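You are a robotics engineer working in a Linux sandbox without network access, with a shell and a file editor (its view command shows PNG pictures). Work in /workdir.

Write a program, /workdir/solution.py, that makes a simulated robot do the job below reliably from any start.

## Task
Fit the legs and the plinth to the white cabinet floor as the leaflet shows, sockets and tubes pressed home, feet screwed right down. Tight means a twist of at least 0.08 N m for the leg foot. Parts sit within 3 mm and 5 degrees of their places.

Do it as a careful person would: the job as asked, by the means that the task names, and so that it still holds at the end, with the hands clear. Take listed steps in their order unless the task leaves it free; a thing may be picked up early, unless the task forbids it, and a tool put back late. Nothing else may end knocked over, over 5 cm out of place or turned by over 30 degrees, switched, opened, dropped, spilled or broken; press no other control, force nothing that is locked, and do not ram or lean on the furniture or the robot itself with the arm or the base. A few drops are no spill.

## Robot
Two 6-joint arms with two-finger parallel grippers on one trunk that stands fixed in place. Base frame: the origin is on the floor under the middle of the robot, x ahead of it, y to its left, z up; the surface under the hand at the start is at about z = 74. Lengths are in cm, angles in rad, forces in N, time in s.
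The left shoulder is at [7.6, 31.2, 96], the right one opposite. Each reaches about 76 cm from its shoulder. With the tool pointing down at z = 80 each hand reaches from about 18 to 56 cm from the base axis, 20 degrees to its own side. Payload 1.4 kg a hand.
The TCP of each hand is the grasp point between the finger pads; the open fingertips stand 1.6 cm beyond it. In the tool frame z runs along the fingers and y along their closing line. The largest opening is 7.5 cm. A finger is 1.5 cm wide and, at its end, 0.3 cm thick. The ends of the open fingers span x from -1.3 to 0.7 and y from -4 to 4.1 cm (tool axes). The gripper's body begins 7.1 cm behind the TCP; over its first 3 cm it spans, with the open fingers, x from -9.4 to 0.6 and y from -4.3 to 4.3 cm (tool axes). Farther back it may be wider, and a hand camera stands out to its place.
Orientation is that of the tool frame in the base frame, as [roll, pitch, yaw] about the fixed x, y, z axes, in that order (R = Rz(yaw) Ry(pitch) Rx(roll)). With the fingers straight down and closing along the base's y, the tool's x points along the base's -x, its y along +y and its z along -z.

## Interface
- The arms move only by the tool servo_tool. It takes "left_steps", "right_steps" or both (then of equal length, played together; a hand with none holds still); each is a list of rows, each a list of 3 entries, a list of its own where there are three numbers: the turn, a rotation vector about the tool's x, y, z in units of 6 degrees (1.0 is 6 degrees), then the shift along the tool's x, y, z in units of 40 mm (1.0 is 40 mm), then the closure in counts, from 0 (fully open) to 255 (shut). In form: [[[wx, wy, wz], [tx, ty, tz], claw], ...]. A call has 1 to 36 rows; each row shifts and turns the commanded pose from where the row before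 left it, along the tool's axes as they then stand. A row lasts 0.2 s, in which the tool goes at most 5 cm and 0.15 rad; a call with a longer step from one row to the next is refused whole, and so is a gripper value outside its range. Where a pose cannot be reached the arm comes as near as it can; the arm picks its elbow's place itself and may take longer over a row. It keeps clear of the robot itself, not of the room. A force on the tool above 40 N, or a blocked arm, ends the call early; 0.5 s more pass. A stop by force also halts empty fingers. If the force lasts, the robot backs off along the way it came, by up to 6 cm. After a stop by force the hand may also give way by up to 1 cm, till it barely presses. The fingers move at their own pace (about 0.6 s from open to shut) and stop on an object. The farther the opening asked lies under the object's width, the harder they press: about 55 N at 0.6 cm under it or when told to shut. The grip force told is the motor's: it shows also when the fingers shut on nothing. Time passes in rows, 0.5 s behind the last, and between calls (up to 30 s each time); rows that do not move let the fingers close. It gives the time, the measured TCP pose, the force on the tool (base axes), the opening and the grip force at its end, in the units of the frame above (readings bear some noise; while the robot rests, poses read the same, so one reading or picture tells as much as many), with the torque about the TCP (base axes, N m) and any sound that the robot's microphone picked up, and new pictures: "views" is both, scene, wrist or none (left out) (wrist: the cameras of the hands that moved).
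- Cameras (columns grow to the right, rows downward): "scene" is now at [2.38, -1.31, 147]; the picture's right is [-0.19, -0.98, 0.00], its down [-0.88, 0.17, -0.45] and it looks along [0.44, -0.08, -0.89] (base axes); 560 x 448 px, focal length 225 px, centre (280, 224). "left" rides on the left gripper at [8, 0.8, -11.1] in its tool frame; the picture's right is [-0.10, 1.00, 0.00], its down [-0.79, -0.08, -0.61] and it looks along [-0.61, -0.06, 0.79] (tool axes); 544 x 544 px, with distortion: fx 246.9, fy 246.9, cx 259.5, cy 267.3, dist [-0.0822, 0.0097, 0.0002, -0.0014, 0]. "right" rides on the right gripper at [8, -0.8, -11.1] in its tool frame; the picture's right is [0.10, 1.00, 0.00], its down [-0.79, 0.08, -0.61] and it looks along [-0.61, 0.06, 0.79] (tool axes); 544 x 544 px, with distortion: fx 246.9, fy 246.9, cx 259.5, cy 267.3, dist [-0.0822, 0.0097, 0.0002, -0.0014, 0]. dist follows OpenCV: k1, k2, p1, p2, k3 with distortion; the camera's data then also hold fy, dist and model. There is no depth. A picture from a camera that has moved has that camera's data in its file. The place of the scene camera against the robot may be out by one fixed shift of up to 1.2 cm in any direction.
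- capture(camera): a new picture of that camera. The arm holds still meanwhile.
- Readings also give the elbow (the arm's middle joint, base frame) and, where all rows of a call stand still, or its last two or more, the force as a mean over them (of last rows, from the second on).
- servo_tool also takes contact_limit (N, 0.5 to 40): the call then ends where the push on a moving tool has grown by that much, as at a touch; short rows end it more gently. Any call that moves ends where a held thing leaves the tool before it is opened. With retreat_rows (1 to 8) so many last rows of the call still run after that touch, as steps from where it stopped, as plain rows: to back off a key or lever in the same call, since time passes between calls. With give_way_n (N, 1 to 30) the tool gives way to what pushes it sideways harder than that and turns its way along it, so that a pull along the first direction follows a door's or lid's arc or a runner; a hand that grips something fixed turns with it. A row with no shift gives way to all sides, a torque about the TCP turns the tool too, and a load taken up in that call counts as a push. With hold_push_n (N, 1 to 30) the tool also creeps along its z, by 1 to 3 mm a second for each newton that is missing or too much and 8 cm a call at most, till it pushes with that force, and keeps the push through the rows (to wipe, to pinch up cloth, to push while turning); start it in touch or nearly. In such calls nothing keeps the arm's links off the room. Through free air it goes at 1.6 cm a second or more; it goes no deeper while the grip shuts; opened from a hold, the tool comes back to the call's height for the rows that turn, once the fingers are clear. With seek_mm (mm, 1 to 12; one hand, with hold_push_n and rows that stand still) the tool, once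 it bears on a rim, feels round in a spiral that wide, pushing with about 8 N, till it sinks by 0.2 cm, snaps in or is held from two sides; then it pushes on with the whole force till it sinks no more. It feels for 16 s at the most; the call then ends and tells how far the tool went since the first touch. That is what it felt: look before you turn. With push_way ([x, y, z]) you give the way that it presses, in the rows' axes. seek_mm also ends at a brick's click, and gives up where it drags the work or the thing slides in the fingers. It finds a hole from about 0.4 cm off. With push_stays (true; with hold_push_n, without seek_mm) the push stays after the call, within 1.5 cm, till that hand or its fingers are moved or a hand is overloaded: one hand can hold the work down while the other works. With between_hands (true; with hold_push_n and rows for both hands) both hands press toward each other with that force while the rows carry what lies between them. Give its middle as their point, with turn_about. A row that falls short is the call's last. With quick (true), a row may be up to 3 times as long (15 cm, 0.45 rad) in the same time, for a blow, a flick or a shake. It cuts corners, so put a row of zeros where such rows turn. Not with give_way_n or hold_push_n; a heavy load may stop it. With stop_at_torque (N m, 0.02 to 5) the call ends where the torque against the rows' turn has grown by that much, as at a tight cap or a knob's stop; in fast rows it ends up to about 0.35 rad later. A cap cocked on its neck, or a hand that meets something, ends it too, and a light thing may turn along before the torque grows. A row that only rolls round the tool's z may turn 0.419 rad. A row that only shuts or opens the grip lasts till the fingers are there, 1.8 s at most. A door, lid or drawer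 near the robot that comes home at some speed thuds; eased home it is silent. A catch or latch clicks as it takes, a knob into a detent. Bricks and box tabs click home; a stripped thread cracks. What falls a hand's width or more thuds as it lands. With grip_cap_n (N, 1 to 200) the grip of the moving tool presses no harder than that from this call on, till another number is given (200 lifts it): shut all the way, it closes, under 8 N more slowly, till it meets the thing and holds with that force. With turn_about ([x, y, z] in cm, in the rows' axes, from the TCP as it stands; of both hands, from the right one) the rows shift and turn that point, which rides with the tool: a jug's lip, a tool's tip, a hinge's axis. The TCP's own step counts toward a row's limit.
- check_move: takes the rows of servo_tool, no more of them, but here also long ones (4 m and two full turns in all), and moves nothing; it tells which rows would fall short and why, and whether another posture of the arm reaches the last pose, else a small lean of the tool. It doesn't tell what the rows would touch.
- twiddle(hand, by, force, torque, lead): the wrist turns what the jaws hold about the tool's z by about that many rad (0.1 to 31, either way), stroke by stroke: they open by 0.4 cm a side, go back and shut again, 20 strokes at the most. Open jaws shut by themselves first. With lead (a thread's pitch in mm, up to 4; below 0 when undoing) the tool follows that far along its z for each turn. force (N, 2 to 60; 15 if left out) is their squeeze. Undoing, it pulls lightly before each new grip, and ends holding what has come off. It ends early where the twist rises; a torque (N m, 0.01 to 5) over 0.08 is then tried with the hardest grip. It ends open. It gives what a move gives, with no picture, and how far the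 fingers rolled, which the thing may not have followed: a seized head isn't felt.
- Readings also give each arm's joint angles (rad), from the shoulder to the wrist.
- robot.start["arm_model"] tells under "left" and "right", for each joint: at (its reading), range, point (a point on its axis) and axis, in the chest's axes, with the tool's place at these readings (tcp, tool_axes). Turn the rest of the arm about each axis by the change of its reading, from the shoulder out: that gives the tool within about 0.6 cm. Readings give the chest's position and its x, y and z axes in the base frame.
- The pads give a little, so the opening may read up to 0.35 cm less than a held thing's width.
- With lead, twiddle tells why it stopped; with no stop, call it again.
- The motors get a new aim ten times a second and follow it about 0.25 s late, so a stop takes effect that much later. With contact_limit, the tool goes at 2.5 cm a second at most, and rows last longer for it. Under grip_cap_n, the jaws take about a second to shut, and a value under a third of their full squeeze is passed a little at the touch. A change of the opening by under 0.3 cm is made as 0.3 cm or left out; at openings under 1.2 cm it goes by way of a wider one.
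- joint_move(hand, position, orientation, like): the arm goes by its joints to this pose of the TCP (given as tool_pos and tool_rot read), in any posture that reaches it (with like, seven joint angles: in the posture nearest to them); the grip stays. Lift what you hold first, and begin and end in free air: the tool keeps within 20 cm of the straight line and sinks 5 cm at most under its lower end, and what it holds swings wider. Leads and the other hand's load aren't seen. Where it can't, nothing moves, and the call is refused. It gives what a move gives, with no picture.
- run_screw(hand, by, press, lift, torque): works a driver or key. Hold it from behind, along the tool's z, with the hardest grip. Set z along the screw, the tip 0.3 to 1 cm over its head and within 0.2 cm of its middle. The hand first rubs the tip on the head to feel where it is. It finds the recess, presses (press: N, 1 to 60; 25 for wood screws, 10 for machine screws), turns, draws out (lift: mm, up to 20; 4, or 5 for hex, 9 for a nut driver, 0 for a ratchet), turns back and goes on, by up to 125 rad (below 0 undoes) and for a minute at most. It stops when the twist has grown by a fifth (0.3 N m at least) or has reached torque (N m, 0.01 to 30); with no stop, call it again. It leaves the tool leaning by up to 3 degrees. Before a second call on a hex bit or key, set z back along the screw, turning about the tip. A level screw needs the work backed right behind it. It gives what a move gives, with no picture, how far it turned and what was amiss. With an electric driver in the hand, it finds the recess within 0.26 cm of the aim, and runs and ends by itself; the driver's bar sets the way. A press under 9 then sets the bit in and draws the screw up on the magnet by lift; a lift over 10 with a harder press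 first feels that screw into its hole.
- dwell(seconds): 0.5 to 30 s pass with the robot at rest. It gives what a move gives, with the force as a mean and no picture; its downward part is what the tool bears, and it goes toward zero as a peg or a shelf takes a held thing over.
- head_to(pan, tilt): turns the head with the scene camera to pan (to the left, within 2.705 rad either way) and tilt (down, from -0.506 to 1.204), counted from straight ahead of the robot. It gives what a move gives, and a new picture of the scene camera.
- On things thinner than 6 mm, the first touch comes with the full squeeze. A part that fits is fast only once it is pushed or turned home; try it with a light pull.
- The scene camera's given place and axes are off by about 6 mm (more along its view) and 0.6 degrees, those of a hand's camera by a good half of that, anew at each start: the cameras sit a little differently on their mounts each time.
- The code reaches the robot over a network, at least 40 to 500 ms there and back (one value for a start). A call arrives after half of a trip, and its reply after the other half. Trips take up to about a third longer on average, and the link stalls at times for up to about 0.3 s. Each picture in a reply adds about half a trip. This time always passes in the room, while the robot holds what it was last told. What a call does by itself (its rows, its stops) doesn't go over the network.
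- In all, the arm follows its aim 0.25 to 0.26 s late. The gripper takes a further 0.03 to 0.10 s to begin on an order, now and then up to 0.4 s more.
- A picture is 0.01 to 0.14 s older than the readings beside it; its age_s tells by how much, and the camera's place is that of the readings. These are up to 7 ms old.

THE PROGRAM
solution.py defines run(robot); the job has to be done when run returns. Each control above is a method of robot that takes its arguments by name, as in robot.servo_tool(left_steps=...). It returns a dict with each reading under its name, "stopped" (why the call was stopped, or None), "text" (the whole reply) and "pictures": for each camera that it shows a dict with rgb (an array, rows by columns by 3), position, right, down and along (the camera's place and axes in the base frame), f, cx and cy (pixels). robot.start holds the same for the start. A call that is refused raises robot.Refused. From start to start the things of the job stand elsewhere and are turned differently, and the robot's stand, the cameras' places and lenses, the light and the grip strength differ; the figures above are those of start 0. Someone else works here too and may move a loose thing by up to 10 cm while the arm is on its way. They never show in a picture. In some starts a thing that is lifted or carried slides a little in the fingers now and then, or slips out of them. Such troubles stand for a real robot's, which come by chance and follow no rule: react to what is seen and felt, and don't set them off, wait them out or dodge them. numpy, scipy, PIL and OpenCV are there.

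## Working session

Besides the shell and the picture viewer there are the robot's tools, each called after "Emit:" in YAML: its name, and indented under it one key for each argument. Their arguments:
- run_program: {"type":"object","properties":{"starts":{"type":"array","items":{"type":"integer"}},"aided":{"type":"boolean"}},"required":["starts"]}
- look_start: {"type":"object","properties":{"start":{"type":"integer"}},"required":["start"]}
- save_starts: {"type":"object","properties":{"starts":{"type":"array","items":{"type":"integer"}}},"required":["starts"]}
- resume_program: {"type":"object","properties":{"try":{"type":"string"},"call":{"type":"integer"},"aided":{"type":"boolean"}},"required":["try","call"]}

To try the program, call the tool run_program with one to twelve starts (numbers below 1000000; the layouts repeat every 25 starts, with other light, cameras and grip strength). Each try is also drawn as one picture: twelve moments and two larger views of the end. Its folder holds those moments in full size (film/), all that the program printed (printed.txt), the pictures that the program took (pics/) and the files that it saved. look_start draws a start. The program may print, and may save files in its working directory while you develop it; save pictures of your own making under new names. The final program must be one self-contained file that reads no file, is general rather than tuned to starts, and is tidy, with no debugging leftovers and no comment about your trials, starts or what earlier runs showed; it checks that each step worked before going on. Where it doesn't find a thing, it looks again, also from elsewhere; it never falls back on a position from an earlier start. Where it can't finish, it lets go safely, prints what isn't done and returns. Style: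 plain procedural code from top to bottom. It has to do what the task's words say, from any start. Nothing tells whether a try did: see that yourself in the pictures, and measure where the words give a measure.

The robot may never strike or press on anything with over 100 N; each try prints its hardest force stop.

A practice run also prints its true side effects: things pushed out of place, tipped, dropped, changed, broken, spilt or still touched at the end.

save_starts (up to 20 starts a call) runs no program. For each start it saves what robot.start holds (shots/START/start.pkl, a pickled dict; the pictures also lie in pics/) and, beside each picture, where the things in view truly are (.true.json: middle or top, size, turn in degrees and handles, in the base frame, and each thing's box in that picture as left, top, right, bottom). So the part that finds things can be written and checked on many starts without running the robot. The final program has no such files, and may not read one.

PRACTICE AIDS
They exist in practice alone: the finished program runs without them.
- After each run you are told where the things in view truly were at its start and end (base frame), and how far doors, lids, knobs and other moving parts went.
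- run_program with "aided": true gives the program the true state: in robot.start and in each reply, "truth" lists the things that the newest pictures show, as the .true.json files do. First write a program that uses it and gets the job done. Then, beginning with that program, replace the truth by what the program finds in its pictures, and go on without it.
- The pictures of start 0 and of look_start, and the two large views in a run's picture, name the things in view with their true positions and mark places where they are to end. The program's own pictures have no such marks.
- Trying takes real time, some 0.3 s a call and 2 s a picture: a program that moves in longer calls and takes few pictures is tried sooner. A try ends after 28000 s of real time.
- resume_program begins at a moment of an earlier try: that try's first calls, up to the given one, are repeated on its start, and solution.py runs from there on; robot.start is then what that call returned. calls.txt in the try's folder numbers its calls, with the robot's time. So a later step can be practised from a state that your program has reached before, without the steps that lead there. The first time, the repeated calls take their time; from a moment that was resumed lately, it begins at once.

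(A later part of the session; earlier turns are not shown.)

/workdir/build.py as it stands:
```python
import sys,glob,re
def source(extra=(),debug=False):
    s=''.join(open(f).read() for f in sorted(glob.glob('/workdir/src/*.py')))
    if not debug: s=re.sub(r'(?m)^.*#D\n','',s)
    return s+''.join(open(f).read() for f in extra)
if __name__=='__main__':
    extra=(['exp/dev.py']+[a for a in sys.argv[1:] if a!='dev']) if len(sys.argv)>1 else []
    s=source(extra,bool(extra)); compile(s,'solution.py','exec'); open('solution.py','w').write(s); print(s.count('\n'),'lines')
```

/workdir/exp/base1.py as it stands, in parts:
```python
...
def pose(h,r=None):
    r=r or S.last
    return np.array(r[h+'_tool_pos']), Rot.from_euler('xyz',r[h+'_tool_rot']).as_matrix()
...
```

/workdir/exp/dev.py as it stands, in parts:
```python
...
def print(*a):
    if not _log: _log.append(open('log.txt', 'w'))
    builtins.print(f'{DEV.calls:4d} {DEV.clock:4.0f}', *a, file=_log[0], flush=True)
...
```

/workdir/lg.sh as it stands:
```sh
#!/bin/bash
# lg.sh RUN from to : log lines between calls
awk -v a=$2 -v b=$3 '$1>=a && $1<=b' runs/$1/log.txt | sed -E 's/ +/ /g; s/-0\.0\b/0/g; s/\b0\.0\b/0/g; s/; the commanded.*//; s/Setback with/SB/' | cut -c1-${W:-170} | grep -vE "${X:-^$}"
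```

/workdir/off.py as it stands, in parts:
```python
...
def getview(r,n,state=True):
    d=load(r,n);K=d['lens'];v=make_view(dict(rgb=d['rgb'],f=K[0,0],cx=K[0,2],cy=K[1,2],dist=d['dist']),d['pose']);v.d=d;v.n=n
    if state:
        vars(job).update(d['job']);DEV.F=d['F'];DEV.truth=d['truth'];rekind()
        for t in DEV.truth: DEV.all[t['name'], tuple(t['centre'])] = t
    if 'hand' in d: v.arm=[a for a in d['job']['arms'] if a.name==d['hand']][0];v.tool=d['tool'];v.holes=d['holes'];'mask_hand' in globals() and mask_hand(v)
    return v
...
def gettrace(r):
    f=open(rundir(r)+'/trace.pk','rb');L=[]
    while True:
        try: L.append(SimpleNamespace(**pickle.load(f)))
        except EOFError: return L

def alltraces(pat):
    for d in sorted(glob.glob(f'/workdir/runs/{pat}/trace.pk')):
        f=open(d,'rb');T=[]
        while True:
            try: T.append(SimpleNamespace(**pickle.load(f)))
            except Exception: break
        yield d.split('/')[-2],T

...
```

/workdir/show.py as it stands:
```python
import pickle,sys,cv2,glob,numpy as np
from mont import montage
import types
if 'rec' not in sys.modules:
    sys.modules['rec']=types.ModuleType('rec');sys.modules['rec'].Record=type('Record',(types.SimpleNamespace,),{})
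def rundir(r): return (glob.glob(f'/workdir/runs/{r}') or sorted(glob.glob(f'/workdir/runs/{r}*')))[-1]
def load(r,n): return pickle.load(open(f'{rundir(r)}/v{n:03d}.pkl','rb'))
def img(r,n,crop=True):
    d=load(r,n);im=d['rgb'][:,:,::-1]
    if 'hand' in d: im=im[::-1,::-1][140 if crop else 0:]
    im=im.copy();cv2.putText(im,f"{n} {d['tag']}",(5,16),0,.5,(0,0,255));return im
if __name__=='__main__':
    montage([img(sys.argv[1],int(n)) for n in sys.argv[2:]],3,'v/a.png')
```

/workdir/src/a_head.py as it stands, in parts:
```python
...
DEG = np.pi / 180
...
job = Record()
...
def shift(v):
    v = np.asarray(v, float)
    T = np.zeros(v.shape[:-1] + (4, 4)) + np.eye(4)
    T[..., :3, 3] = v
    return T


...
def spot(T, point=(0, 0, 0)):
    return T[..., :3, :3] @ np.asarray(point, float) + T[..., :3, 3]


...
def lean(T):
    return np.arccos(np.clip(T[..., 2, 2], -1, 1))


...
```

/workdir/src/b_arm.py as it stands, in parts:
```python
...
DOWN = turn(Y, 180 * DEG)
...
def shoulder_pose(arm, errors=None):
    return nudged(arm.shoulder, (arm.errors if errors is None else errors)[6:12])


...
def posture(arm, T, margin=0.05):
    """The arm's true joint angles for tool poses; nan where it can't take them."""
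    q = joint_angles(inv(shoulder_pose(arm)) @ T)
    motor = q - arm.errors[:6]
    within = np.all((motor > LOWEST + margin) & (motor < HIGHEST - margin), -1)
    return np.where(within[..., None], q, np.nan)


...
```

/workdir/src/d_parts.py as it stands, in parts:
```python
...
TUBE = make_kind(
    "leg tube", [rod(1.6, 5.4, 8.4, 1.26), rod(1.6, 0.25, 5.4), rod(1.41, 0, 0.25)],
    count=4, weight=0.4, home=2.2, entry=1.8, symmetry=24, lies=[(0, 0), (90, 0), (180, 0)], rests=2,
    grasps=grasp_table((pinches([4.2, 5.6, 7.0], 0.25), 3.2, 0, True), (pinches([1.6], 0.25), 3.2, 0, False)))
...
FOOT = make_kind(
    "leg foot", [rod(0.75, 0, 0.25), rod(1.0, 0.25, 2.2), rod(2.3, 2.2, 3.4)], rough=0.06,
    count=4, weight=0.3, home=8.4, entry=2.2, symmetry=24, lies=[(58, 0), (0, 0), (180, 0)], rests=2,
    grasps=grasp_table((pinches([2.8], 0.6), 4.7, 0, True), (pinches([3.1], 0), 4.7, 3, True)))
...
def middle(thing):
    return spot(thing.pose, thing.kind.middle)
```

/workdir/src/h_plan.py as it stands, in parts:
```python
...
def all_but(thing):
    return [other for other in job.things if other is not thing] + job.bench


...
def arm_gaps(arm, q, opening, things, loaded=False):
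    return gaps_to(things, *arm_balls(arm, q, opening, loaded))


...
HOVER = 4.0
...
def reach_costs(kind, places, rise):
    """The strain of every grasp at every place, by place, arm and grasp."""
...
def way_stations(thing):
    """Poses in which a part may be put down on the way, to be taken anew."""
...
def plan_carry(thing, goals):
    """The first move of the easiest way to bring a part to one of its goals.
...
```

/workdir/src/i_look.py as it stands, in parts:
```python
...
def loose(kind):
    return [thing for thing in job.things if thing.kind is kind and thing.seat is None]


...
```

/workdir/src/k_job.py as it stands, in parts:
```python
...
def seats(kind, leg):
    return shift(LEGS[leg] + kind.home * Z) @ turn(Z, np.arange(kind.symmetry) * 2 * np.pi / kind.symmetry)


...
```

View /workdir/v/a.png

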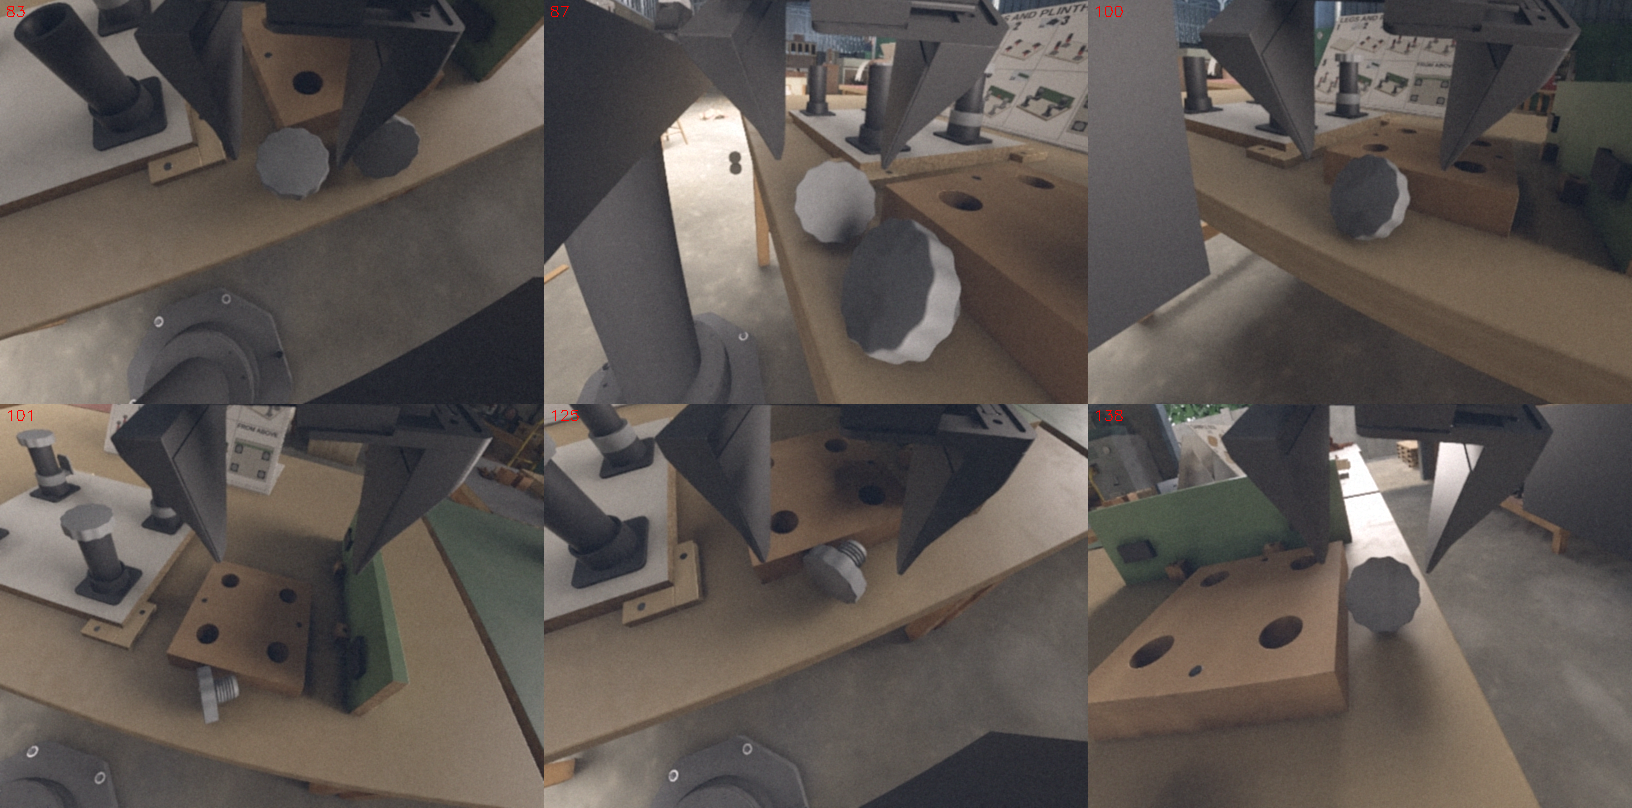

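```bash
cd /workdir
cat diag.py; X='land|N \[|in hand|shut' W=140 ./lg.sh 024_start19 140 330 | sed -E "s/\[\('blo.*//"
```

```text
import sys
from mock import *
def why(t):
    k=t.kind;th=all_but(t)+[t];L=[]
    c=reach_costs(k,t.pose[None],HOVER)[0]
    for arm,row in zip(job.arms,c):
        ok=np.isfinite(row)
        if not ok.any(): continue
        T=t.pose@k.grasps.poses[ok]
        g=np.minimum(*(arm_gaps(arm,posture(arm,shift(l*Z)@T,-.1),k.grasps.widths[ok]+1,th) for l in (0,HOVER)))
        b=g.min(0).argmax()
        L.append('%s n%d free%d best s%.0f %s'%(arm.name,ok.sum(),(g.min(0)>.08).sum(),lean(T[b]@DOWN)/DEG,[(th[i].kind.name.split()[-1],round(float(g[i,b]),1)) for i in np.flatnonzero(g[:,b]<.3)]))
    t0=time.time();d=plan_drag(t)
    L.append('drag %.0f %.0fs'%(d.cost,time.time()-t0)+(' s%.0f tilt%.0f %s tip %s'%(lean(d.start@DOWN)/DEG,np.arcsin(d.start[2,1])/DEG,d.stroke.round(),(spot(d.start,1.6*Z)-middle(t)*[1,1,0]).round(1)) if d.cost<np.inf else ''))
    return L
for s in [int(a) for a in sys.argv[1:]] or range(25):
    F=setup(s);t0=time.time();o=[]
    for k in SMALL_PARTS:
        for leg in range(k.count):
            if not loose(k): continue
            p=min((plan_carry(t,seats(k,leg)) for t in loose(k)),key=lambda p:p.cost);t=p.thing;o.append('%.0f'%p.cost)
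            if p.cost>TOUCH_COST:
                builtins.print(s,k.name,leg,'%.0f'%p.cost,(middle(t)+F).round()[:2],round(lean(t.pose)/DEG),'r %.1f'%min(norm((middle(t)-spot(a.shoulder))[:2]) for a in job.arms),why(t),flush=True)
            t.pose,t.seat=seats(k,leg)[0],leg
    builtins.print(s,*o,'%.0fs'%(time.time()-t0),flush=True)
 146 480 SET leg tube 0 fast True v39 0.84 [0.2 0.1 -1.2 | -0.1 0.7 -0.1] <0 0 0 y-178 t0/0>
 146 480 drag leg tube [16. 20. 2.] [-3. 9. 0.] slant 45 cost 27
 148 496 close v40 0.64 cover 0.79 cal 0 0.76 5 [-1.2 1.4 -0.1 | 0 0 0.7] <1.1 -0.2 -0.1 y141 t90/90>
 158 548 closer [[24, 25, 2], [14, 26, 2]]
 162 578 SURVEY v46 [0, 3, 2, 4, 1] mouth [ 2.21 0.56 -1.17] 
 162 578 take leg tube [16. 22. 2.] left slant 50 moves 2 cost 26
 163 582 close v47 0.69 cover 0.51 cal 0 0.72 1 [2.2 -0.5 -0.1 | 0 0 -1.6] <0.3 -0.2 -0.1 y37 t90/90>
 172 606 take leg tube [-8. 0. 3.] right slant 30 moves 1 cost 14
 174 619 close v49 0.75 cover 0.98 cal 0 0.84 1 [2.0 2.5 -0.1 | 0 0 0.9] <0.6 0.5 -0.1 y1 t90/90>
 179 637 hover slant 60 v50 q [ 0.49 0.75 0.01 -0.2 -0.16 0.04]
 192 661 SET leg tube 1 fast True v51 0.84 [-0.4 -0.1 0.6 | -0.4 2.9 0] <1.0 1.0 0 y142 t0/0>
 192 661 drag leg tube [26. 42. 2.] [-6. 8. 0.] slant 60 cost 27
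 194 677 close v52 0.70 cover 0.70 cal 0 0.00 0 [1.5 3.1 -0.3 | 0 0 -0.1] <1.5 2.2 -0.3 y48 t90/90>
 203 714 closer [[22, 41, 2]]
 205 723 SURVEY v59 [0, 2, 2, 4, 1] mouth [ 0.56 -1.99] 
 205 723 drag leg tube [24. 44. 2.] [-6. -8. 0.] slant 65 cost 29
 206 732 close v60 0.81 cover 0.83 cal 0 0.00 0 [-2.9 0.1 -0.1 | 0 0 0.3] <-1.7 0.9 -0.2 y146 t90/90>
 214 762 closer [[24, 39, 2]]
 216 775 SURVEY v66 [0, 2, 2, 4, 1] mouth [0.56 2.83] 
 216 775 drag leg tube [26. 43. 2.] [-6. 8. 0.] slant 60 cost 28
 217 783 close v67 0.53 cover 0.70 cal 0 0.00 0 [0.7 -0.1 -0.2 | 0 0 -1.7] <1.6 1.5 -0.2 y148 t90/90>
 227 822 SURVEY v72 [0, 2, 2, 4, 1] mouth [ 0.56 -5.14] 
 227 822 drag leg tube [26. 45. 2.] [-9. -4. 0.] slant 55 cost 1
 228 829 close v73 0.55 cover 0.70 cal 0 0.00 0 [1.5 1.4 -0.2 | 0 0 1.2] <-0.5 1.5 -0.3 y91 t90/90>
 237 867 SURVEY v77 [0, 2, 2, 4, 1] mouth [ 0.56 -2.21] 
 237 867 drag leg tube [26. 45. 2.] [-9. 4. 0.] slant 55 cost 1
 238 873 close v78 0.39 cover 0.72 cal 0 0.00 0 [2.8 0.9 -0.2 | 0 0 0.8] <0.8 1.3 -0.2 y95 t90/90>
 247 908 SURVEY v82 [0, 2, 2, 4, 1] mouth [ 0.56 -3.53] 
 247 908 drag leg tube [26. 45. 2.] [-9. -4. 0.] slant 55 cost 1
 248 916 close v83 0.57 cover 0.72 cal 0 0.00 0 [3.3 1.9 -0.2 | 0 0 0.7] <1.2 1.4 -0.3 y87 t90/90>
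 257 957 SURVEY v87 [0, 2, 2, 4, 1] mouth [0.56 3.13] 
 257 957 drag leg tube [26. 45. 2.] [-9. 4. 0.] slant 55 cost 1
 258 963 close v88 0.38 cover 0.72 cal 0 0.00 0 [3.2 -0.9 0 | 0 0 -1.5] <2.0 1.2 -0.1 y96 t90/90>
 258 963 SB leg tube 3: a pose is out of reach
 260 967 drag leg tube [26. 45. 2.] [-9. 4. 0.] slant 55 cost 0
 261 974 close v89 0.72 cover 0.72 cal 0 0.00 0 [3.0 -1.2 -0.1 | 0 0 -0.3] <5.0 0.1 -0.2 y96 t90/90>
 271 1013 SURVEY v94 [0, 2, 2, 4, 1] mouth [ 0.56 -3.71] 
 271 1013 drag leg tube [26. 45. 2.] [-9. -4. 0.] slant 55 cost 2
 272 1023 close v95 0.34 cover 0.35 cal 0 0.00 0 [3.9 4.0 -0.1 | 0 0 3.5] <3.4 0.5 -0.1 y79 t90/90>
 272 1023 SB leg tube 3: the leg tube is not where it was
 275 1027 SB leg tube 3: a move was stopped: stopped in row 3 (left hand): the arm was blocked
 289 1089 closer [[25, -24, 2], [25, 25, 2], [21, 46, 2]]
 295 1132 SURVEY v108 [0, 2, 2, 4, 1] mouth [-0.52 -4.32] 
 295 1132 drag leg tube [26. 45. 2.] [-9. -4. 0.] slant 65 cost 3
 296 1142 close v109 0.55 cover 0.76 cal 0 0.00 0 [0.7 0.9 -0.3 | 0 0 1.5] <0.5 0.9 -0.3 y79 t90/90>
 305 1175 SURVEY v114 [0, 2, 2, 4, 1] mouth [-0.52 -5.56] 
 305 1175 drag leg tube [25. 42. 2.] [-9. 4. 0.] slant 60 cost -1
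 306 1181 close v115 0.46 cover 0.60 cal 0 0.00 0 [2.0 0.5 -0.2 | 0 0 -0.8] <1.0 0.1 -0.2 y-87 t90/90>
 306 1181 SB leg tube 3: a pose is out of reach
 308 1186 drag leg tube [26. 43. 2.] [-9. 4. 0.] slant 55 cost 1
 309 1191 close v116 0.72 cover 0.53 cal 0 0.70 3 [-0.3 -1.1 -0.1 | 0 0 -0.5] <0.7 -0.7 -0.4 y-87 t90/90>
 317 1223 SURVEY v120 [0, 2, 2, 4, 1] mouth [-0.52 -4.43] 
 317 1223 drag leg tube [25. 43. 2.] [-9. -4. 0.] slant 60 cost 0
 318 1232 close v121 0.48 cover 0.77 cal 0 0.00 0 [5.1 0.8 -0.2 | 0 0 1.1] <2.1 -0.1 -0.3 y-89 t90/90>
 318 1232 SB leg tube 3: a pose is out of reach
 320 1237 drag leg tube [26. 43. 2.] [-9. 4. 0.] slant 55 cost 1
 321 1245 close v122 0.34 cover 0.23 cal 0 0.76 1 [2.4 0.7 0 | 0 0 7.6] <0 8.1 -0.3 y-91 t90/90>
 321 1245 SB leg tube 3: the leg tube is not where it was
```

View /workdir/runs/024_start19/film.png

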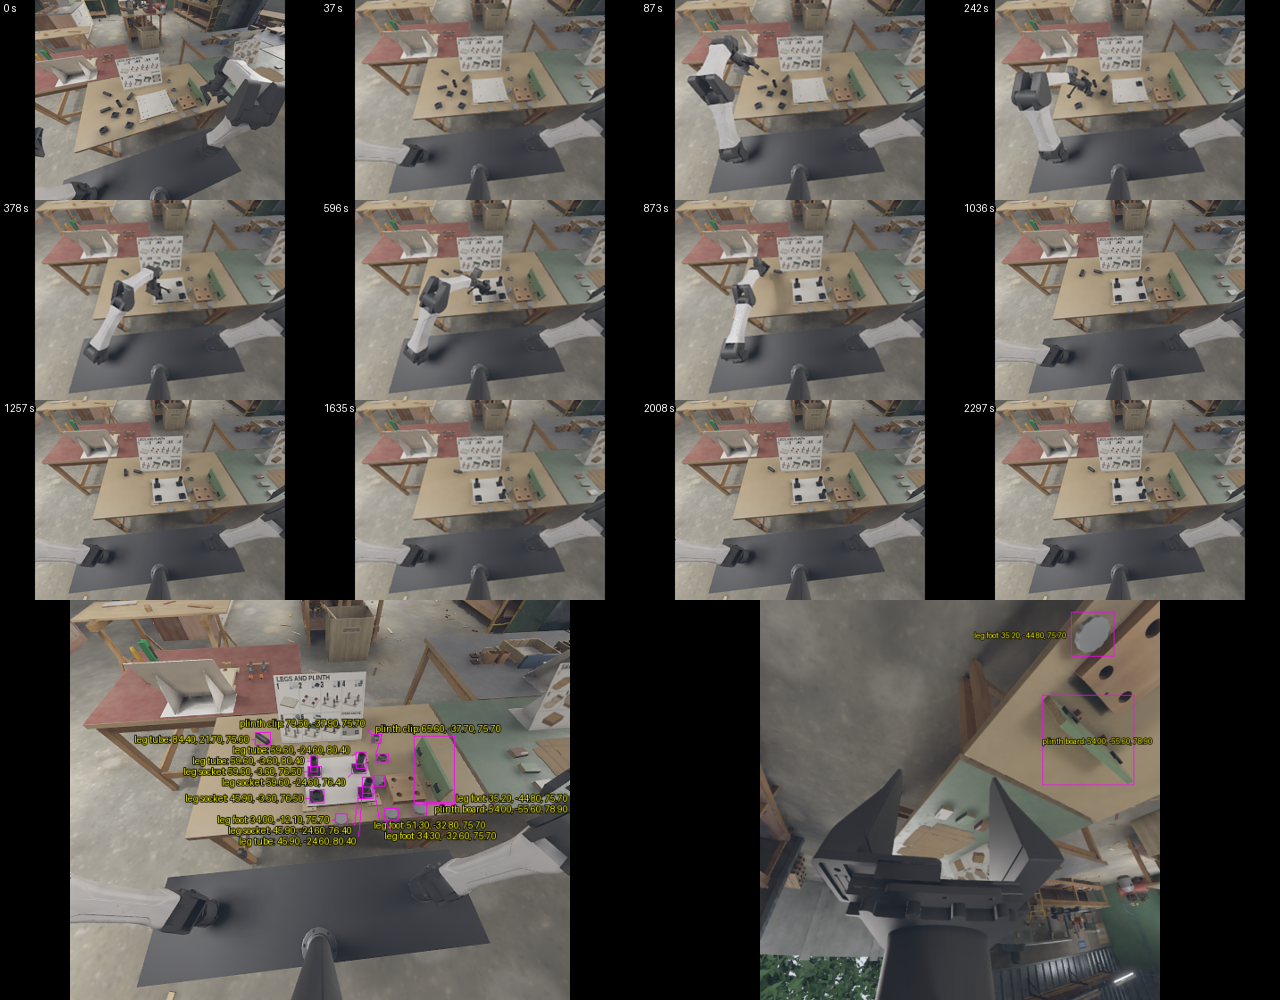

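```bash
cd /workdir && cat > t.py <<'E'
exec(open('off.py').read())
import re
for name,T in alltraces('024*'):
    n=0
    for t in T:
        if 'stopped in' in t.text and not(name.endswith('13') and t.call>160):
            print(name[4:],t.call,t.by[-3][:8],t.commands[-1][1:4],'m',t.motor[1:4],re.search('stopped in.*',t.text)[0].split('): ')[1][:48])
for s in ('024_start3','024_start2'):
  last={}
  for t in gettrace(s):
    for o in t.truth or []:
        if o['name']=='plinth clip' and o['centre'][2]>79 and o['centre'][2]<81:
            k=round(o['centre'][1]/10)
            if abs(last.get(k,999)-o['yaw'])>1.5: print(s,t.call,t.by[-3:-1],o['centre'],o['yaw'],spot(t.tool)); last[k]=o['yaw']
E
python3 t.py
```

```text
start11 99 feel_in [ 1.36 -0.95  1.02] m [ 1.28 -1.17  0.92] the arm was blocked; the commanded pose is now t
start11 101 set_asid [ 1.35 -1.24  1.06] m [ 1.33 -1.13  0.98] the force on the tool passed its limit at 40 N (
start11 103 set_asid [ 1.36 -1.24  1.15] m [ 1.32 -1.14  1.09] the arm was blocked; the commanded pose is now t
start11 105 set_asid [ 1.35 -1.21  1.18] m [ 1.31 -1.13  1.12] the force on the tool passed its limit at 40 N (
start11 173 land [ 1.21 -0.89  1.03] m [ 1.21 -0.94  1.07] the force on the tool passed its limit at 40 N (
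start11 311 free_han [ 1.46 -1.24  0.56] m [ 1.41 -1.11  0.48] the force on the tool passed its limit at 42 N (
start11 314 free_han [ 1.43 -1.24  0.61] m [ 1.39 -1.09  0.55] the force on the tool passed its limit at 40 N (
start11 317 free_han [ 1.46 -1.24  0.79] m [ 1.37 -1.1   0.67] the force on the tool passed its limit at 40 N (
start11 320 free_han [ 1.44 -1.24  0.86] m [ 1.37 -1.1   0.72] the force on the tool passed its limit at 51 N (
start11 324 travel [ 1.46 -1.16  0.36] m [ 1.43 -1.1   0.31] the arm was blocked (hand on something outside);
start11 327 free_han [ 1.47 -1.24  0.46] m [ 1.42 -1.08  0.39] the force on the tool passed its limit at 40 N (
start11 330 free_han [ 1.35 -1.2   0.54] m [ 1.38 -1.12  0.54] the force on the tool passed its limit at 40 N (
start11 333 free_han [ 1.45 -1.24  0.74] m [ 1.39 -1.11  0.65] the force on the tool passed its limit at 40 N (
start11 336 free_han [ 1.43 -1.22  0.78] m [ 1.39 -1.11  0.72] the force on the tool passed its limit at 44 N (
start13 154 press [ 0.9   0.11 -0.02] m [ 0.76  0.04 -0.3 ] the arm was blocked; the commanded pose is now t
start13 157 let_go [ 0.64 -0.03 -0.15] m [ 0.69 -0.02 -0.16] the arm was blocked; the commanded pose is now t
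start13 160 free_han [ 0.64 -0.05 -0.11] m [ 0.68 -0.03 -0.13] the arm was blocked; the commanded pose is now t
start19 274 free_han [ 1.42 -1.21  0.33] m [ 1.5  -1.23  0.34] the arm was blocked; the commanded pose is now t
start2 86 press [ 1.39 -0.81  1.2 ] m [ 1.24 -0.88  1.17] the force on the tool passed its limit at 40 N (
start2 585 hang_pli [ 0.71 -0.27  0.25] m [ 0.73 -0.26  0.27] the held thing left the tool; the commanded pose
start2 585 hang_pli [ 0.66 -0.14  0.53] m [ 0.68 -0.15  0.52] the held thing left the tool; the commanded pose
start3 516 take [0.04 1.2  0.06] m [0.06 1.17 0.09] the force on the tool passed its limit at 50 N (
024_start3 218 ['take', 'follow'] [54.3, -37.7, 79.7] 25.0 [ 10.04 -24.3    6.3 ]
024_start3 237 ['set_clip', 'follow'] [50.3, -24.6, 79.7] -91.0 [  5.09 -10.55   6.18]
024_start3 246 ['take', 'follow'] [61.4, -47.1, 79.4] -69.0 [ 15.53 -33.13   5.54]
024_start3 251 ['feel_in', 'push'] [50.3, -24.3, 79.7] -69.0 [ 4.58 10.95 12.33]
024_start3 256 ['press', 'push'] [50.3, -3.5, 79.7] -91.0 [ 4.41 10.97  5.55]
024_start3 368 ['screw_down', 'set_fingers'] [50.5, -3.6, 79.7] -93.0 [ 5.48 10.2  11.44]
024_start2 244 ['take', 'follow'] [66.6, -35.9, 79.7] -105.0 [ 15.88 -32.02   5.74]
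024_start2 249 ['set_clip', 'follow'] [55.2, -14.5, 79.7] -89.0 [  4.51 -10.81   5.66]
024_start2 267 ['take', 'follow'] [68.0, -21.3, 79.3] -159.0 [ 18.96 -19.87   7.09]
024_start2 283 ['set_clip', 'follow'] [55.2, 6.5, 79.7] -91.0 [ 4.86 10.59  6.02]
024_start2 390 ['let_go', 'set_fingers'] [55.3, 6.5, 79.7] -89.0 [ 4.7  10.25 12.59]
024_start2 396 ['screw_down', 'set_fingers'] [55.3, 6.4, 79.7] -92.0 [ 4.85 10.22 12.85]
024_start2 397 ['screw_down', 'follow'] [55.3, -14.4, 79.7] -87.0 [ 5.13 10.82 12.72]
024_start2 405 ['screw_down', 'follow'] [55.1, 7.0, 79.7] -44.0 [ 5.15 10.82 12.52]
024_start2 578 ['hang_plinth', 'hook_on'] [55.0, 7.0, 79.7] -39.0 [ 8.53 13.46 12.59]
024_start2 579 ['hook_on', 'centre_plinth'] [55.0, 7.1, 79.7] -29.0 [ 8.82 14.25 12.6 ]
024_start2 585 ['hang_plinth', 'hook_on'] [54.4, 7.1, 79.7] 34.0 [11.69 13.68 16.67]
```

```bash
cd /workdir && cat > t.py <<'E'
exec(open('off.py').read())
for s,a,b,y in (('024_start3',238,256,-24.5),('024_start2',384,425,6.5)):
  for t in gettrace(s):
    if a<=t.call<=b:
        o=[(o['name'].split()[1],o['yaw'],o['centre'][2]) for o in t.truth or [] if abs(o['centre'][1]-y)<1 and 49<o['centre'][0]<56 and 'socket' not in o['name']]
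        print(t.call,t.hand[0],t.by[-2][:5],spot(t.tool).round(1),' '.join('%s %.0f %.1f'%x for x in o))
E
python3 t.py; cat runs/024_start3/printed.txt | tail -5 | cut -c1-600
```

```text
238 r push [  5.1 -10.6   6.3] clip -91 79.7 tube 135 80.4
239 r push [  5.1 -10.6   6.2] clip -91 79.7 tube 135 80.4
240 r set_f [  5.1 -10.5   6.2] clip -91 79.7 tube 135 80.4
241 r follo [  5.3 -10.5  14.3] clip -91 79.7 tube 135 80.4
242 r follo [ 16.1 -33.4   5.6] clip -91 79.7 tube 135 80.4
243 r follo [ 15.9 -33.    3.4] clip -91 79.7 tube 135 80.4
244 r land [ 15.6 -33.    1.7] clip -91 79.7 tube 135 80.4
245 r set_f [ 15.6 -33.2   1.7] clip -91 79.7 tube 135 80.4
246 r follo [ 15.5 -33.1   5.5] clip -91 79.7 tube 135 80.4
247 r follo [ 4.3 10.9 14. ] clip -91 79.7 tube 135 80.4
248 r follo [ 4.4 10.7 12.8] clip -91 79.7 tube 135 80.4
249 r land [ 4.6 10.9 12.5] clip -91 79.7 tube 135 80.4
250 r push [ 4.6 11.  12.3] clip -91 79.7 tube 135 80.4
251 r push [ 4.6 10.9 12.3] clip -69 79.7 tube 135 80.4
252 r follo [ 4.5 10.7 13. ] clip -69 79.7 tube 135 80.4
253 r land [ 4.3 10.8 12.4] clip -69 79.7 tube 135 80.4
254 r push [ 4.3 10.8 11.6] clip -69 79.7 tube 135 80.4
255 r follo [ 4.4 10.9  9.1] clip -69 79.7 tube 135 80.4
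256 r push [ 4.4 11.   5.5] clip -69 79.7 tube 136 80.4
384 r follo [  6.5 -22.5   6.9] clip -91 79.7 tube -135 80.4
385 r follo [ 4.7 10.4 15.7] clip -91 79.7 foot -111 88.3 tube -135 80.4
386 r follo [ 5.1 10.  14. ] clip -91 79.7 foot -111 86.6 tube -135 80.4
387 r land [ 4.9 10.3 13.5] clip -91 79.7 foot -111 86.1 tube -135 80.4
388 r push [ 4.8 10.3 12.8] clip -90 79.7 foot -111 85.4 tube -135 80.4
389 r push [ 4.7 10.2 12.6] clip -90 79.7 foot -111 85.4 tube -135 80.4
390 r set_f [ 4.7 10.2 12.6] clip -89 79.7 foot -111 85.4 tube -135 80.4
391 r follo [ 4.9 10.4 16.4] clip -89 79.7 foot -111 85.4 tube -135 80.4
392 r follo [-28.5 -57.3  29.5] clip -89 79.7 foot -111 85.4 tube -135 80.4
393 l follo [ 4.8 10.4 14.8] clip -89 79.7 foot -111 85.4 tube -135 80.4
394 l follo [ 4.9 10.5 13.3] clip -89 79.7 foot -111 85.4 tube -135 80.4
395 l land [ 4.9 10.2 12.7] clip -89 79.7 foot -111 85.4 tube -135 80.4
396 l set_f [ 4.8 10.2 12.8] clip -92 79.7 foot -111 85.4 tube -135 80.4
397 l follo [ 5.1 10.8 12.7] clip -92 79.7 foot 119 85.3 tube -135 80.4
398 l set_f [ 5.  10.9 11.9] clip -92 79.7 foot 119 85.3 tube -135 80.4
399 l follo [ 5.1 10.2 12.7] clip -92 79.7 foot 119 85.3 tube -135 80.4
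400 l set_f [ 5.  10.3 12.7] clip -92 79.7 foot 119 85.3 tube -135 80.4
401 l follo [ 5.1 10.7 12.5] clip -92 79.7 foot -12 85.2 tube -135 80.4
402 l set_f [ 4.9 10.9 11.7] clip -92 79.7 foot -12 85.2 tube -135 80.4
403 l follo [ 4.9 10.2 12.7] clip -92 79.7 foot -12 85.2 tube -135 80.4
404 l set_f [ 4.9 10.2 12.6] clip -92 79.7 foot -12 85.2 tube -135 80.4
405 l follo [ 5.2 10.8 12.5] clip -44 79.7 foot -142 85.0 tube -135 80.4
406 l set_f [ 5.  11.2 11.7] clip -44 79.7 foot -142 85.0 tube -135 80.4
407 l follo [ 5.1 10.  12.8] clip -44 79.7 foot -142 85.0 tube -135 80.4
408 l set_f [ 4.9 10.2 12.8] clip -44 79.7 foot -142 85.0 tube -135 80.4
409 l follo [ 5.1 10.8 12.6] clip -44 79.7 foot 88 84.9 tube -135 80.4
410 l set_f [ 4.8 11.  11.2] clip -44 79.7 foot 88 84.9 tube -135 80.4
411 l follo [ 4.8 10.2 12.5] clip -44 79.7 foot 88 84.9 tube -135 80.4
412 l set_f [ 4.8 10.2 12.5] clip -44 79.7 foot 88 84.9 tube -135 80.4
413 l follo [ 5.2 10.9 12.4] clip -44 79.7 foot -42 84.8 tube -135 80.4
414 l set_f [ 5.  11.  11.3] clip -44 79.7 foot -42 84.8 tube -135 80.4
415 l follo [ 4.8 10.3 12.3] clip -44 79.7 foot -42 84.8 tube -135 80.4
416 l set_f [ 4.9 10.2 12.4] clip -44 79.7 foot -42 84.8 tube -135 80.4
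417 l follo [ 5.2 10.8 12.3] clip -44 79.7 foot -172 84.7 tube -135 80.4
418 l set_f [ 5.  10.9 11.3] clip -44 79.7 foot -172 84.7 tube -135 80.4
419 l follo [ 4.8 10.2 12. ] clip -44 79.7 foot -172 84.7 tube -135 80.4
420 l set_f [ 4.9 10.2 12.1] clip -44 79.7 foot -172 84.7 tube -135 80.4
421 l follo [ 5.2 10.9 11.9] clip -44 79.7 foot 58 84.6 tube -135 80.4
422 l set_f [ 4.9 11.1 10.8] clip -44 79.7 foot 58 84.6 tube -135 80.4
423 l follo [ 5.  10.2 11.9] clip -44 79.7 foot 58 84.6 tube -135 80.4
424 l set_f [ 5.  10.3 11.9] clip -44 79.7 foot 58 84.6 tube -135 80.4
425 l follo [ 5.2 10.7 11.8] clip -44 79.7 foot -73 84.5 tube -135 80.4
```

```bash
cd /workdir
cat > why.py <<'E'
exec(open('off.py').read())
def why(k,P,th,rise,fit=False):
    L=[];c=reach_costs(k,P,rise)
    for a,arm in enumerate(job.arms):
        p,g=np.nonzero(np.isfinite(c[:,a]))
        if not len(p): continue
        T=P[p]@k.grasps.poses[g]
        G=np.minimum(*(arm_gaps(arm,posture(arm,shift(l*Z)@T,-.1),k.grasps.widths[g]+1,th) for l in (0,HOVER)));b=G.min(0).argmax();f=G.min(0)>.08
        sl=lean(T@DOWN)/DEG
        L.append('%s n%d free%d slants %s best s%.0f %s'%(arm.name,len(p),f.sum(),(sl[f].min().round(),sl[f].max().round()) if f.any() else '',sl[b],[(th[i].kind.name.split()[-1],round(float(G[i,b]),2)) for i in np.flatnonzero(G[:,b]<.4)]))
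    return ' ; '.join(L).replace('np.float64','')
if __name__=='__main__':
    getview(sys.argv[1],int(sys.argv[2]));k=globals()[sys.argv[3]];leg=int(sys.argv[4])
    for a in job.arms: a.shunned=[];print(a.name,a.errors[:6]/DEG,spot(shoulder_pose(a)))
    print('goal',why(k,seats(k,leg)[:1],all_but(None),k.entry+2))
    for t in loose(k): print(middle(t).round(),t.pose[:3,2],'r%.0f'%min(norm((middle(t)-spot(a.shoulder))[:2]) for a in job.arms),'cost %.0f'%plan_carry(t,seats(k,leg)).cost,why(k,t.pose[None],all_but(t)+[t],HOVER))
    print(np.unique(spot(way_stations(t),k.middle).round()[:,:2],axis=0).tolist())
E
python3 why.py 024_start16 59 TUBE 2; python3 why.py 024_start11 84 TUBE 0
```

```text
left [-0.08  0.23 -0.13  1.37 -0.35  3.76] [-47.93  43.81  21.95]
right [ 0.08 -0.1  -0.22 -2.96 -2.54  1.1 ] [-49.76 -15.89  21.8 ]
goal left n63 free43 slants ((45.0), (60.0)) best s55 [] ; right n1105 free799 slants ((0.0), (60.0)) best s60 []
[ 0. 34.  2.] [-0.98 -0.21  0.  ] r50 cost 15 left n149 free42 slants ((0.0), (50.0)) best s0 [] ; right n12 free0 slants  best s52 [('table', -0.15)]
[ 1. 46.  2.] [0.91 0.41 0.  ] r50 cost 19 left n144 free41 slants ((0.0), (50.0)) best s0 []
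[[-12.0, -52.0], [-10.0, 44.0], [-10.0, 52.0], [-8.0, 0.0], [-2.0, 0.0], [-1.0, 0.0], [5.0, 0.0], [12.0, -30.0]]
left [ 0.1   0.91 -0.95  4.17  0.06 -1.13] [-42.34  33.97  21.56]
right [ 0.05 -0.18 -0.52  2.14  0.2  -1.12] [-42.81 -25.74  21.19]
goal left n91 free61 slants ((40.0), (60.0)) best s55 [] ; right n777 free548 slants ((0.0), (60.0)) best s25 []
[13. 35.  2.] [-0.56  0.83  0.  ] r56 cost 12 left n172 free42 slants ((10.0), (50.0)) best s10 []
[17. 46.  2.] [-0.85  0.53  0.  ] r62 cost 21 left n65 free13 slants ((35.0), (50.0)) best s45 [('table', 0.38)]
[13. 25.  2.] [-0.56  0.83  0.  ] r57 cost 20 left n98 free25 slants ((20.0), (50.0)) best s20 []
[28. 25.  2.] [-0.99  0.14  0.  ] r71 cost 185 left n23 free0 slants  best s55 [('tube', -1.96), ('table', -1.02)]
[[-8.0, 0.0], [-4.0, 32.0], [-4.0, 40.0], [-2.0, 0.0], [-1.0, 0.0], [0.0, -52.0], [5.0, 0.0], [8.0, -24.0]]
```

```bash
cd /workdir && X='land|N \[' W=170 ./lg.sh 024_start16 106 196 | sed -E "s/\[\('blo.*//"; cat > t.py <<'E'
exec(open('off.py').read())
for r,n,leg in (('024_start16',60,2),('024_start11',85,0)):
    getview(r,n)
    print([len(a.shunned) for a in job.arms],[(t.kind.name[4:],*middle(t).round().tolist(),t.seat) for t in job.things])
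    for t in loose(TUBE): print(middle(t),t.pose[:3,:3].ravel(),plan_carry(t,seats(TUBE,leg)).cost)
E
python3 t.py
```

```text
 109 370 SET leg socket 3 fast True v31 0.83 [-0.1 -0.6 -1.3 | 1.0 0 0.2] <0 0 -0.3 y-180 t0/0>
 109 370 take leg tube [ 1. 46. 2.] left slant 30 moves 2 cost 21
 110 378 close v32 0.67 cover 0.79 cal 0 0.00 0 [-2.1 -0.6 -0.1 | 0 0 0.4] <-4.2 -0.4 -0.1 y114 t90/90>
 110 378 SB leg tube 1: there is no leg tube that can be taken
 112 384 take leg tube [15. 22. 2.] left slant 40 moves 2 cost 21
 113 388 close v33 0.81 cover 0.77 cal 0 0.80 7 [-0.1 -2.2 0 | 0 0 -2.2] <0.3 -0.6 -0.1 y-18 t90/90>
 116 396 shut 3.09 [-0.2 0.8 -0.2 | 0.2 0.1 0.1]
 118 403 in hand v34 cal 0 0.84 7 still 0.84 [-0.1 0.4 -1.1 | 0 0 0] <0.8 0 0 y-133 t90/90> slid 0.83 [0.9 0 -1.2 | 0 -0.2 -0.3] <1.8 -0.1 -0.3 y-133 t90/90>
 122 413 take leg tube [-8. 0. 3.] right slant 50 moves 1 cost 11
 124 428 close v35 0.78 cover 0.86 cal 0 0.77 6 [0.5 -2.9 -0.1 | 0 0 -0.8] <0.5 -0.3 -0.2 y-91 t90/90>
 127 435 shut 3.09 [0.3 0 -0.3 | 0 0.1 -0.1]
 129 445 in hand v36 cal 0 0.83 1 still 0.84 [-0.5 0.9 -0.8 | 0 0 0] <-0.7 -0.4 -0.5 y-112 t1/0> slid 0.88 [0.1 0.8 -1.2 | -0.1 -0.4 -0.3] <-0.4 -0.5 -0.9 y-112 t1/0>
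 129 445 hover slant 40 v36 q [-0.18 1.18 -0.82 1.19 0.74 1.69]
 138 465 SET leg tube 0 fast True v37 0.70 [0.2 0 -0.7 | 0.2 -0.2 -0.3] <1.0 0 0 y-113 t0/0>
 138 465 drag leg tube [18. 35. 2.] [-7. -7. 0.] slant 45 cost 32
 140 480 close v38 0.57 cover 0.85 cal 0 0.00 0 [0 0.1 -0.1 | 0 0 -1.3] <1.0 0.2 -0.2 y78 t90/90>
 148 511 closer [[17, 35, 2]]
 150 520 SURVEY v43 [0, 3, 2, 4, 1] mouth [1.03 2.88 1.05] 
 150 520 take leg tube [18. 31. 2.] left slant 50 moves 2 cost 35
 151 525 close v44 0.82 cover 0.56 cal 0 0.98 2 [1.2 0.3 0 | 0 0 -0.1] <1.1 0.3 -0.1 y18 t90/90>
 154 533 shut 3.09 [0.9 0.1 0.9 | -0.2 -0.3 0]
 156 541 in hand v45 cal 0 0.00 0 still 0.89 [0.1 0.7 -0.1 | 0 0 0] <1.2 -0.9 -0.2 y151 t90/90> slid 0.91 [0.2 0.8 -0.1 | 0 0.6 0.2] <1.2 -0.7 -0.4 y151 t90/90>
 160 551 take leg tube [-12. 44. 2.] left slant 35 moves 1 cost 11
 161 558 close v46 0.85 cover 0.95 cal 0 0.00 0 [-1.2 -1.6 0 | 0 0 0.6] <-0.6 -1.4 0 y151 t90/90>
 164 566 shut 3.09 [0.4 0.2 1.5 | -0.1 -0.1 0.2]
 166 576 in hand v47 cal 0 0.83 5 still 0.85 [0.4 0.7 1.2 | 0 0 -0.2] <-0.1 0 0.2 y156 t1/1> slid 0.86 [1.0 0.7 1.3 | 0.1 -1.3 -0.1] <-0.5 -0.1 0.3 y156 t1/1>
 166 576 hover slant 55 v47 q [-0.69 0.95 -0.39 0.16 0.55 -0.5 ]
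 175 593 SET leg tube 1 fast True v48 0.88 [-0.3 -0.1 0.8 | 0.3 2.5 0] <0 0 0 y156 t0/0>
 175 593 SB leg tube 3: there is no leg tube that can be taken
 177 598 SB leg tube 3: there is no leg tube that can be taken
 179 602 SB leg tube 3: there is no leg tube that can be taken
 193 670 closer [[-4, 33, 2], [-2, 45, 2]]
 195 690 SURVEY v59 [0, 2, 2, 4, 1] mouth [1.1 4.28] 
 195 690 SB leg tube 3: there is no leg tube that can be taken
[6, 0] [('th board', 0.0, -43.0, 5.0, None), ('socket', 5.0, -10.0, 2.0, 0), ('socket', 5.0, 10.0, 2.0, 1), ('socket', -8.0, -10.0, 2.0, 2), ('socket', -8.0, 10.0, 2.0, 3), ('tube', 5.0, -10.0, 6.0, 0), ('tube', 5.0, 10.0, 6.0, 1), ('foot', 2.0, -34.0, 2.0, None), ('th clip', 3.0, -23.0, 2.0, None), ('foot', -18.0, 2.0, 2.0, None), ('tube', 0.0, 34.0, 2.0, None), ('foot', -18.0, -22.0, 2.0, None), ('th clip', 23.0, -25.0, 2.0, None), ('tube', 1.0, 46.0, 2.0, None), ('foot', -4.0, -25.0, 2.0, None)]
[ 0.4 33.6  1.6] [ 0.    0.21  0.98  0.   -0.98  0.21  1.    0.   -0.  ] inf
[ 1.4 46.4  1.6] [-0.   -0.41 -0.91 -0.    0.91 -0.41  1.    0.   -0.  ] inf
[3, 0] [('th board', 1.0, -42.0, 5.0, None), ('socket', 5.0, -10.0, 2.0, 0), ('socket', 5.0, 10.0, 2.0, 1), ('socket', -8.0, -10.0, 2.0, 2), ('socket', -8.0, 10.0, 2.0, 3), ('th clip', 7.0, -32.0, 2.0, None), ('foot', -18.0, -18.0, 2.0, None), ('tube', 13.0, 35.0, 2.0, None), ('th clip', -18.0, -25.0, 2.0, None), ('tube', 17.0, 46.0, 2.0, None), ('tube', 13.0, 25.0, 2.0, None), ('foot', -18.0, -34.0, 2.0, None), ('foot', -20.0, -8.0, 2.0, None), ('foot', -4.0, -25.0, 2.0, None), ('tube', 28.0, 25.0, 2.0, None)]
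[12.8 34.8  1.6] [ 0.   -0.83  0.56 -0.   -0.56 -0.83  1.    0.   -0.  ] inf
[17.4 46.4  1.6] [ 0.   -0.53  0.85 -0.   -0.85 -0.53  1.    0.   -0.  ] inf
[13.4 25.   1.6] [ 0.   -0.83  0.56 -0.   -0.56 -0.83  1.    0.   -0.  ] inf
[28.  25.2  1.6] [-0.   -0.14 -0.99  0.   -0.99  0.14 -1.    0.    0.  ] 184.51183
```

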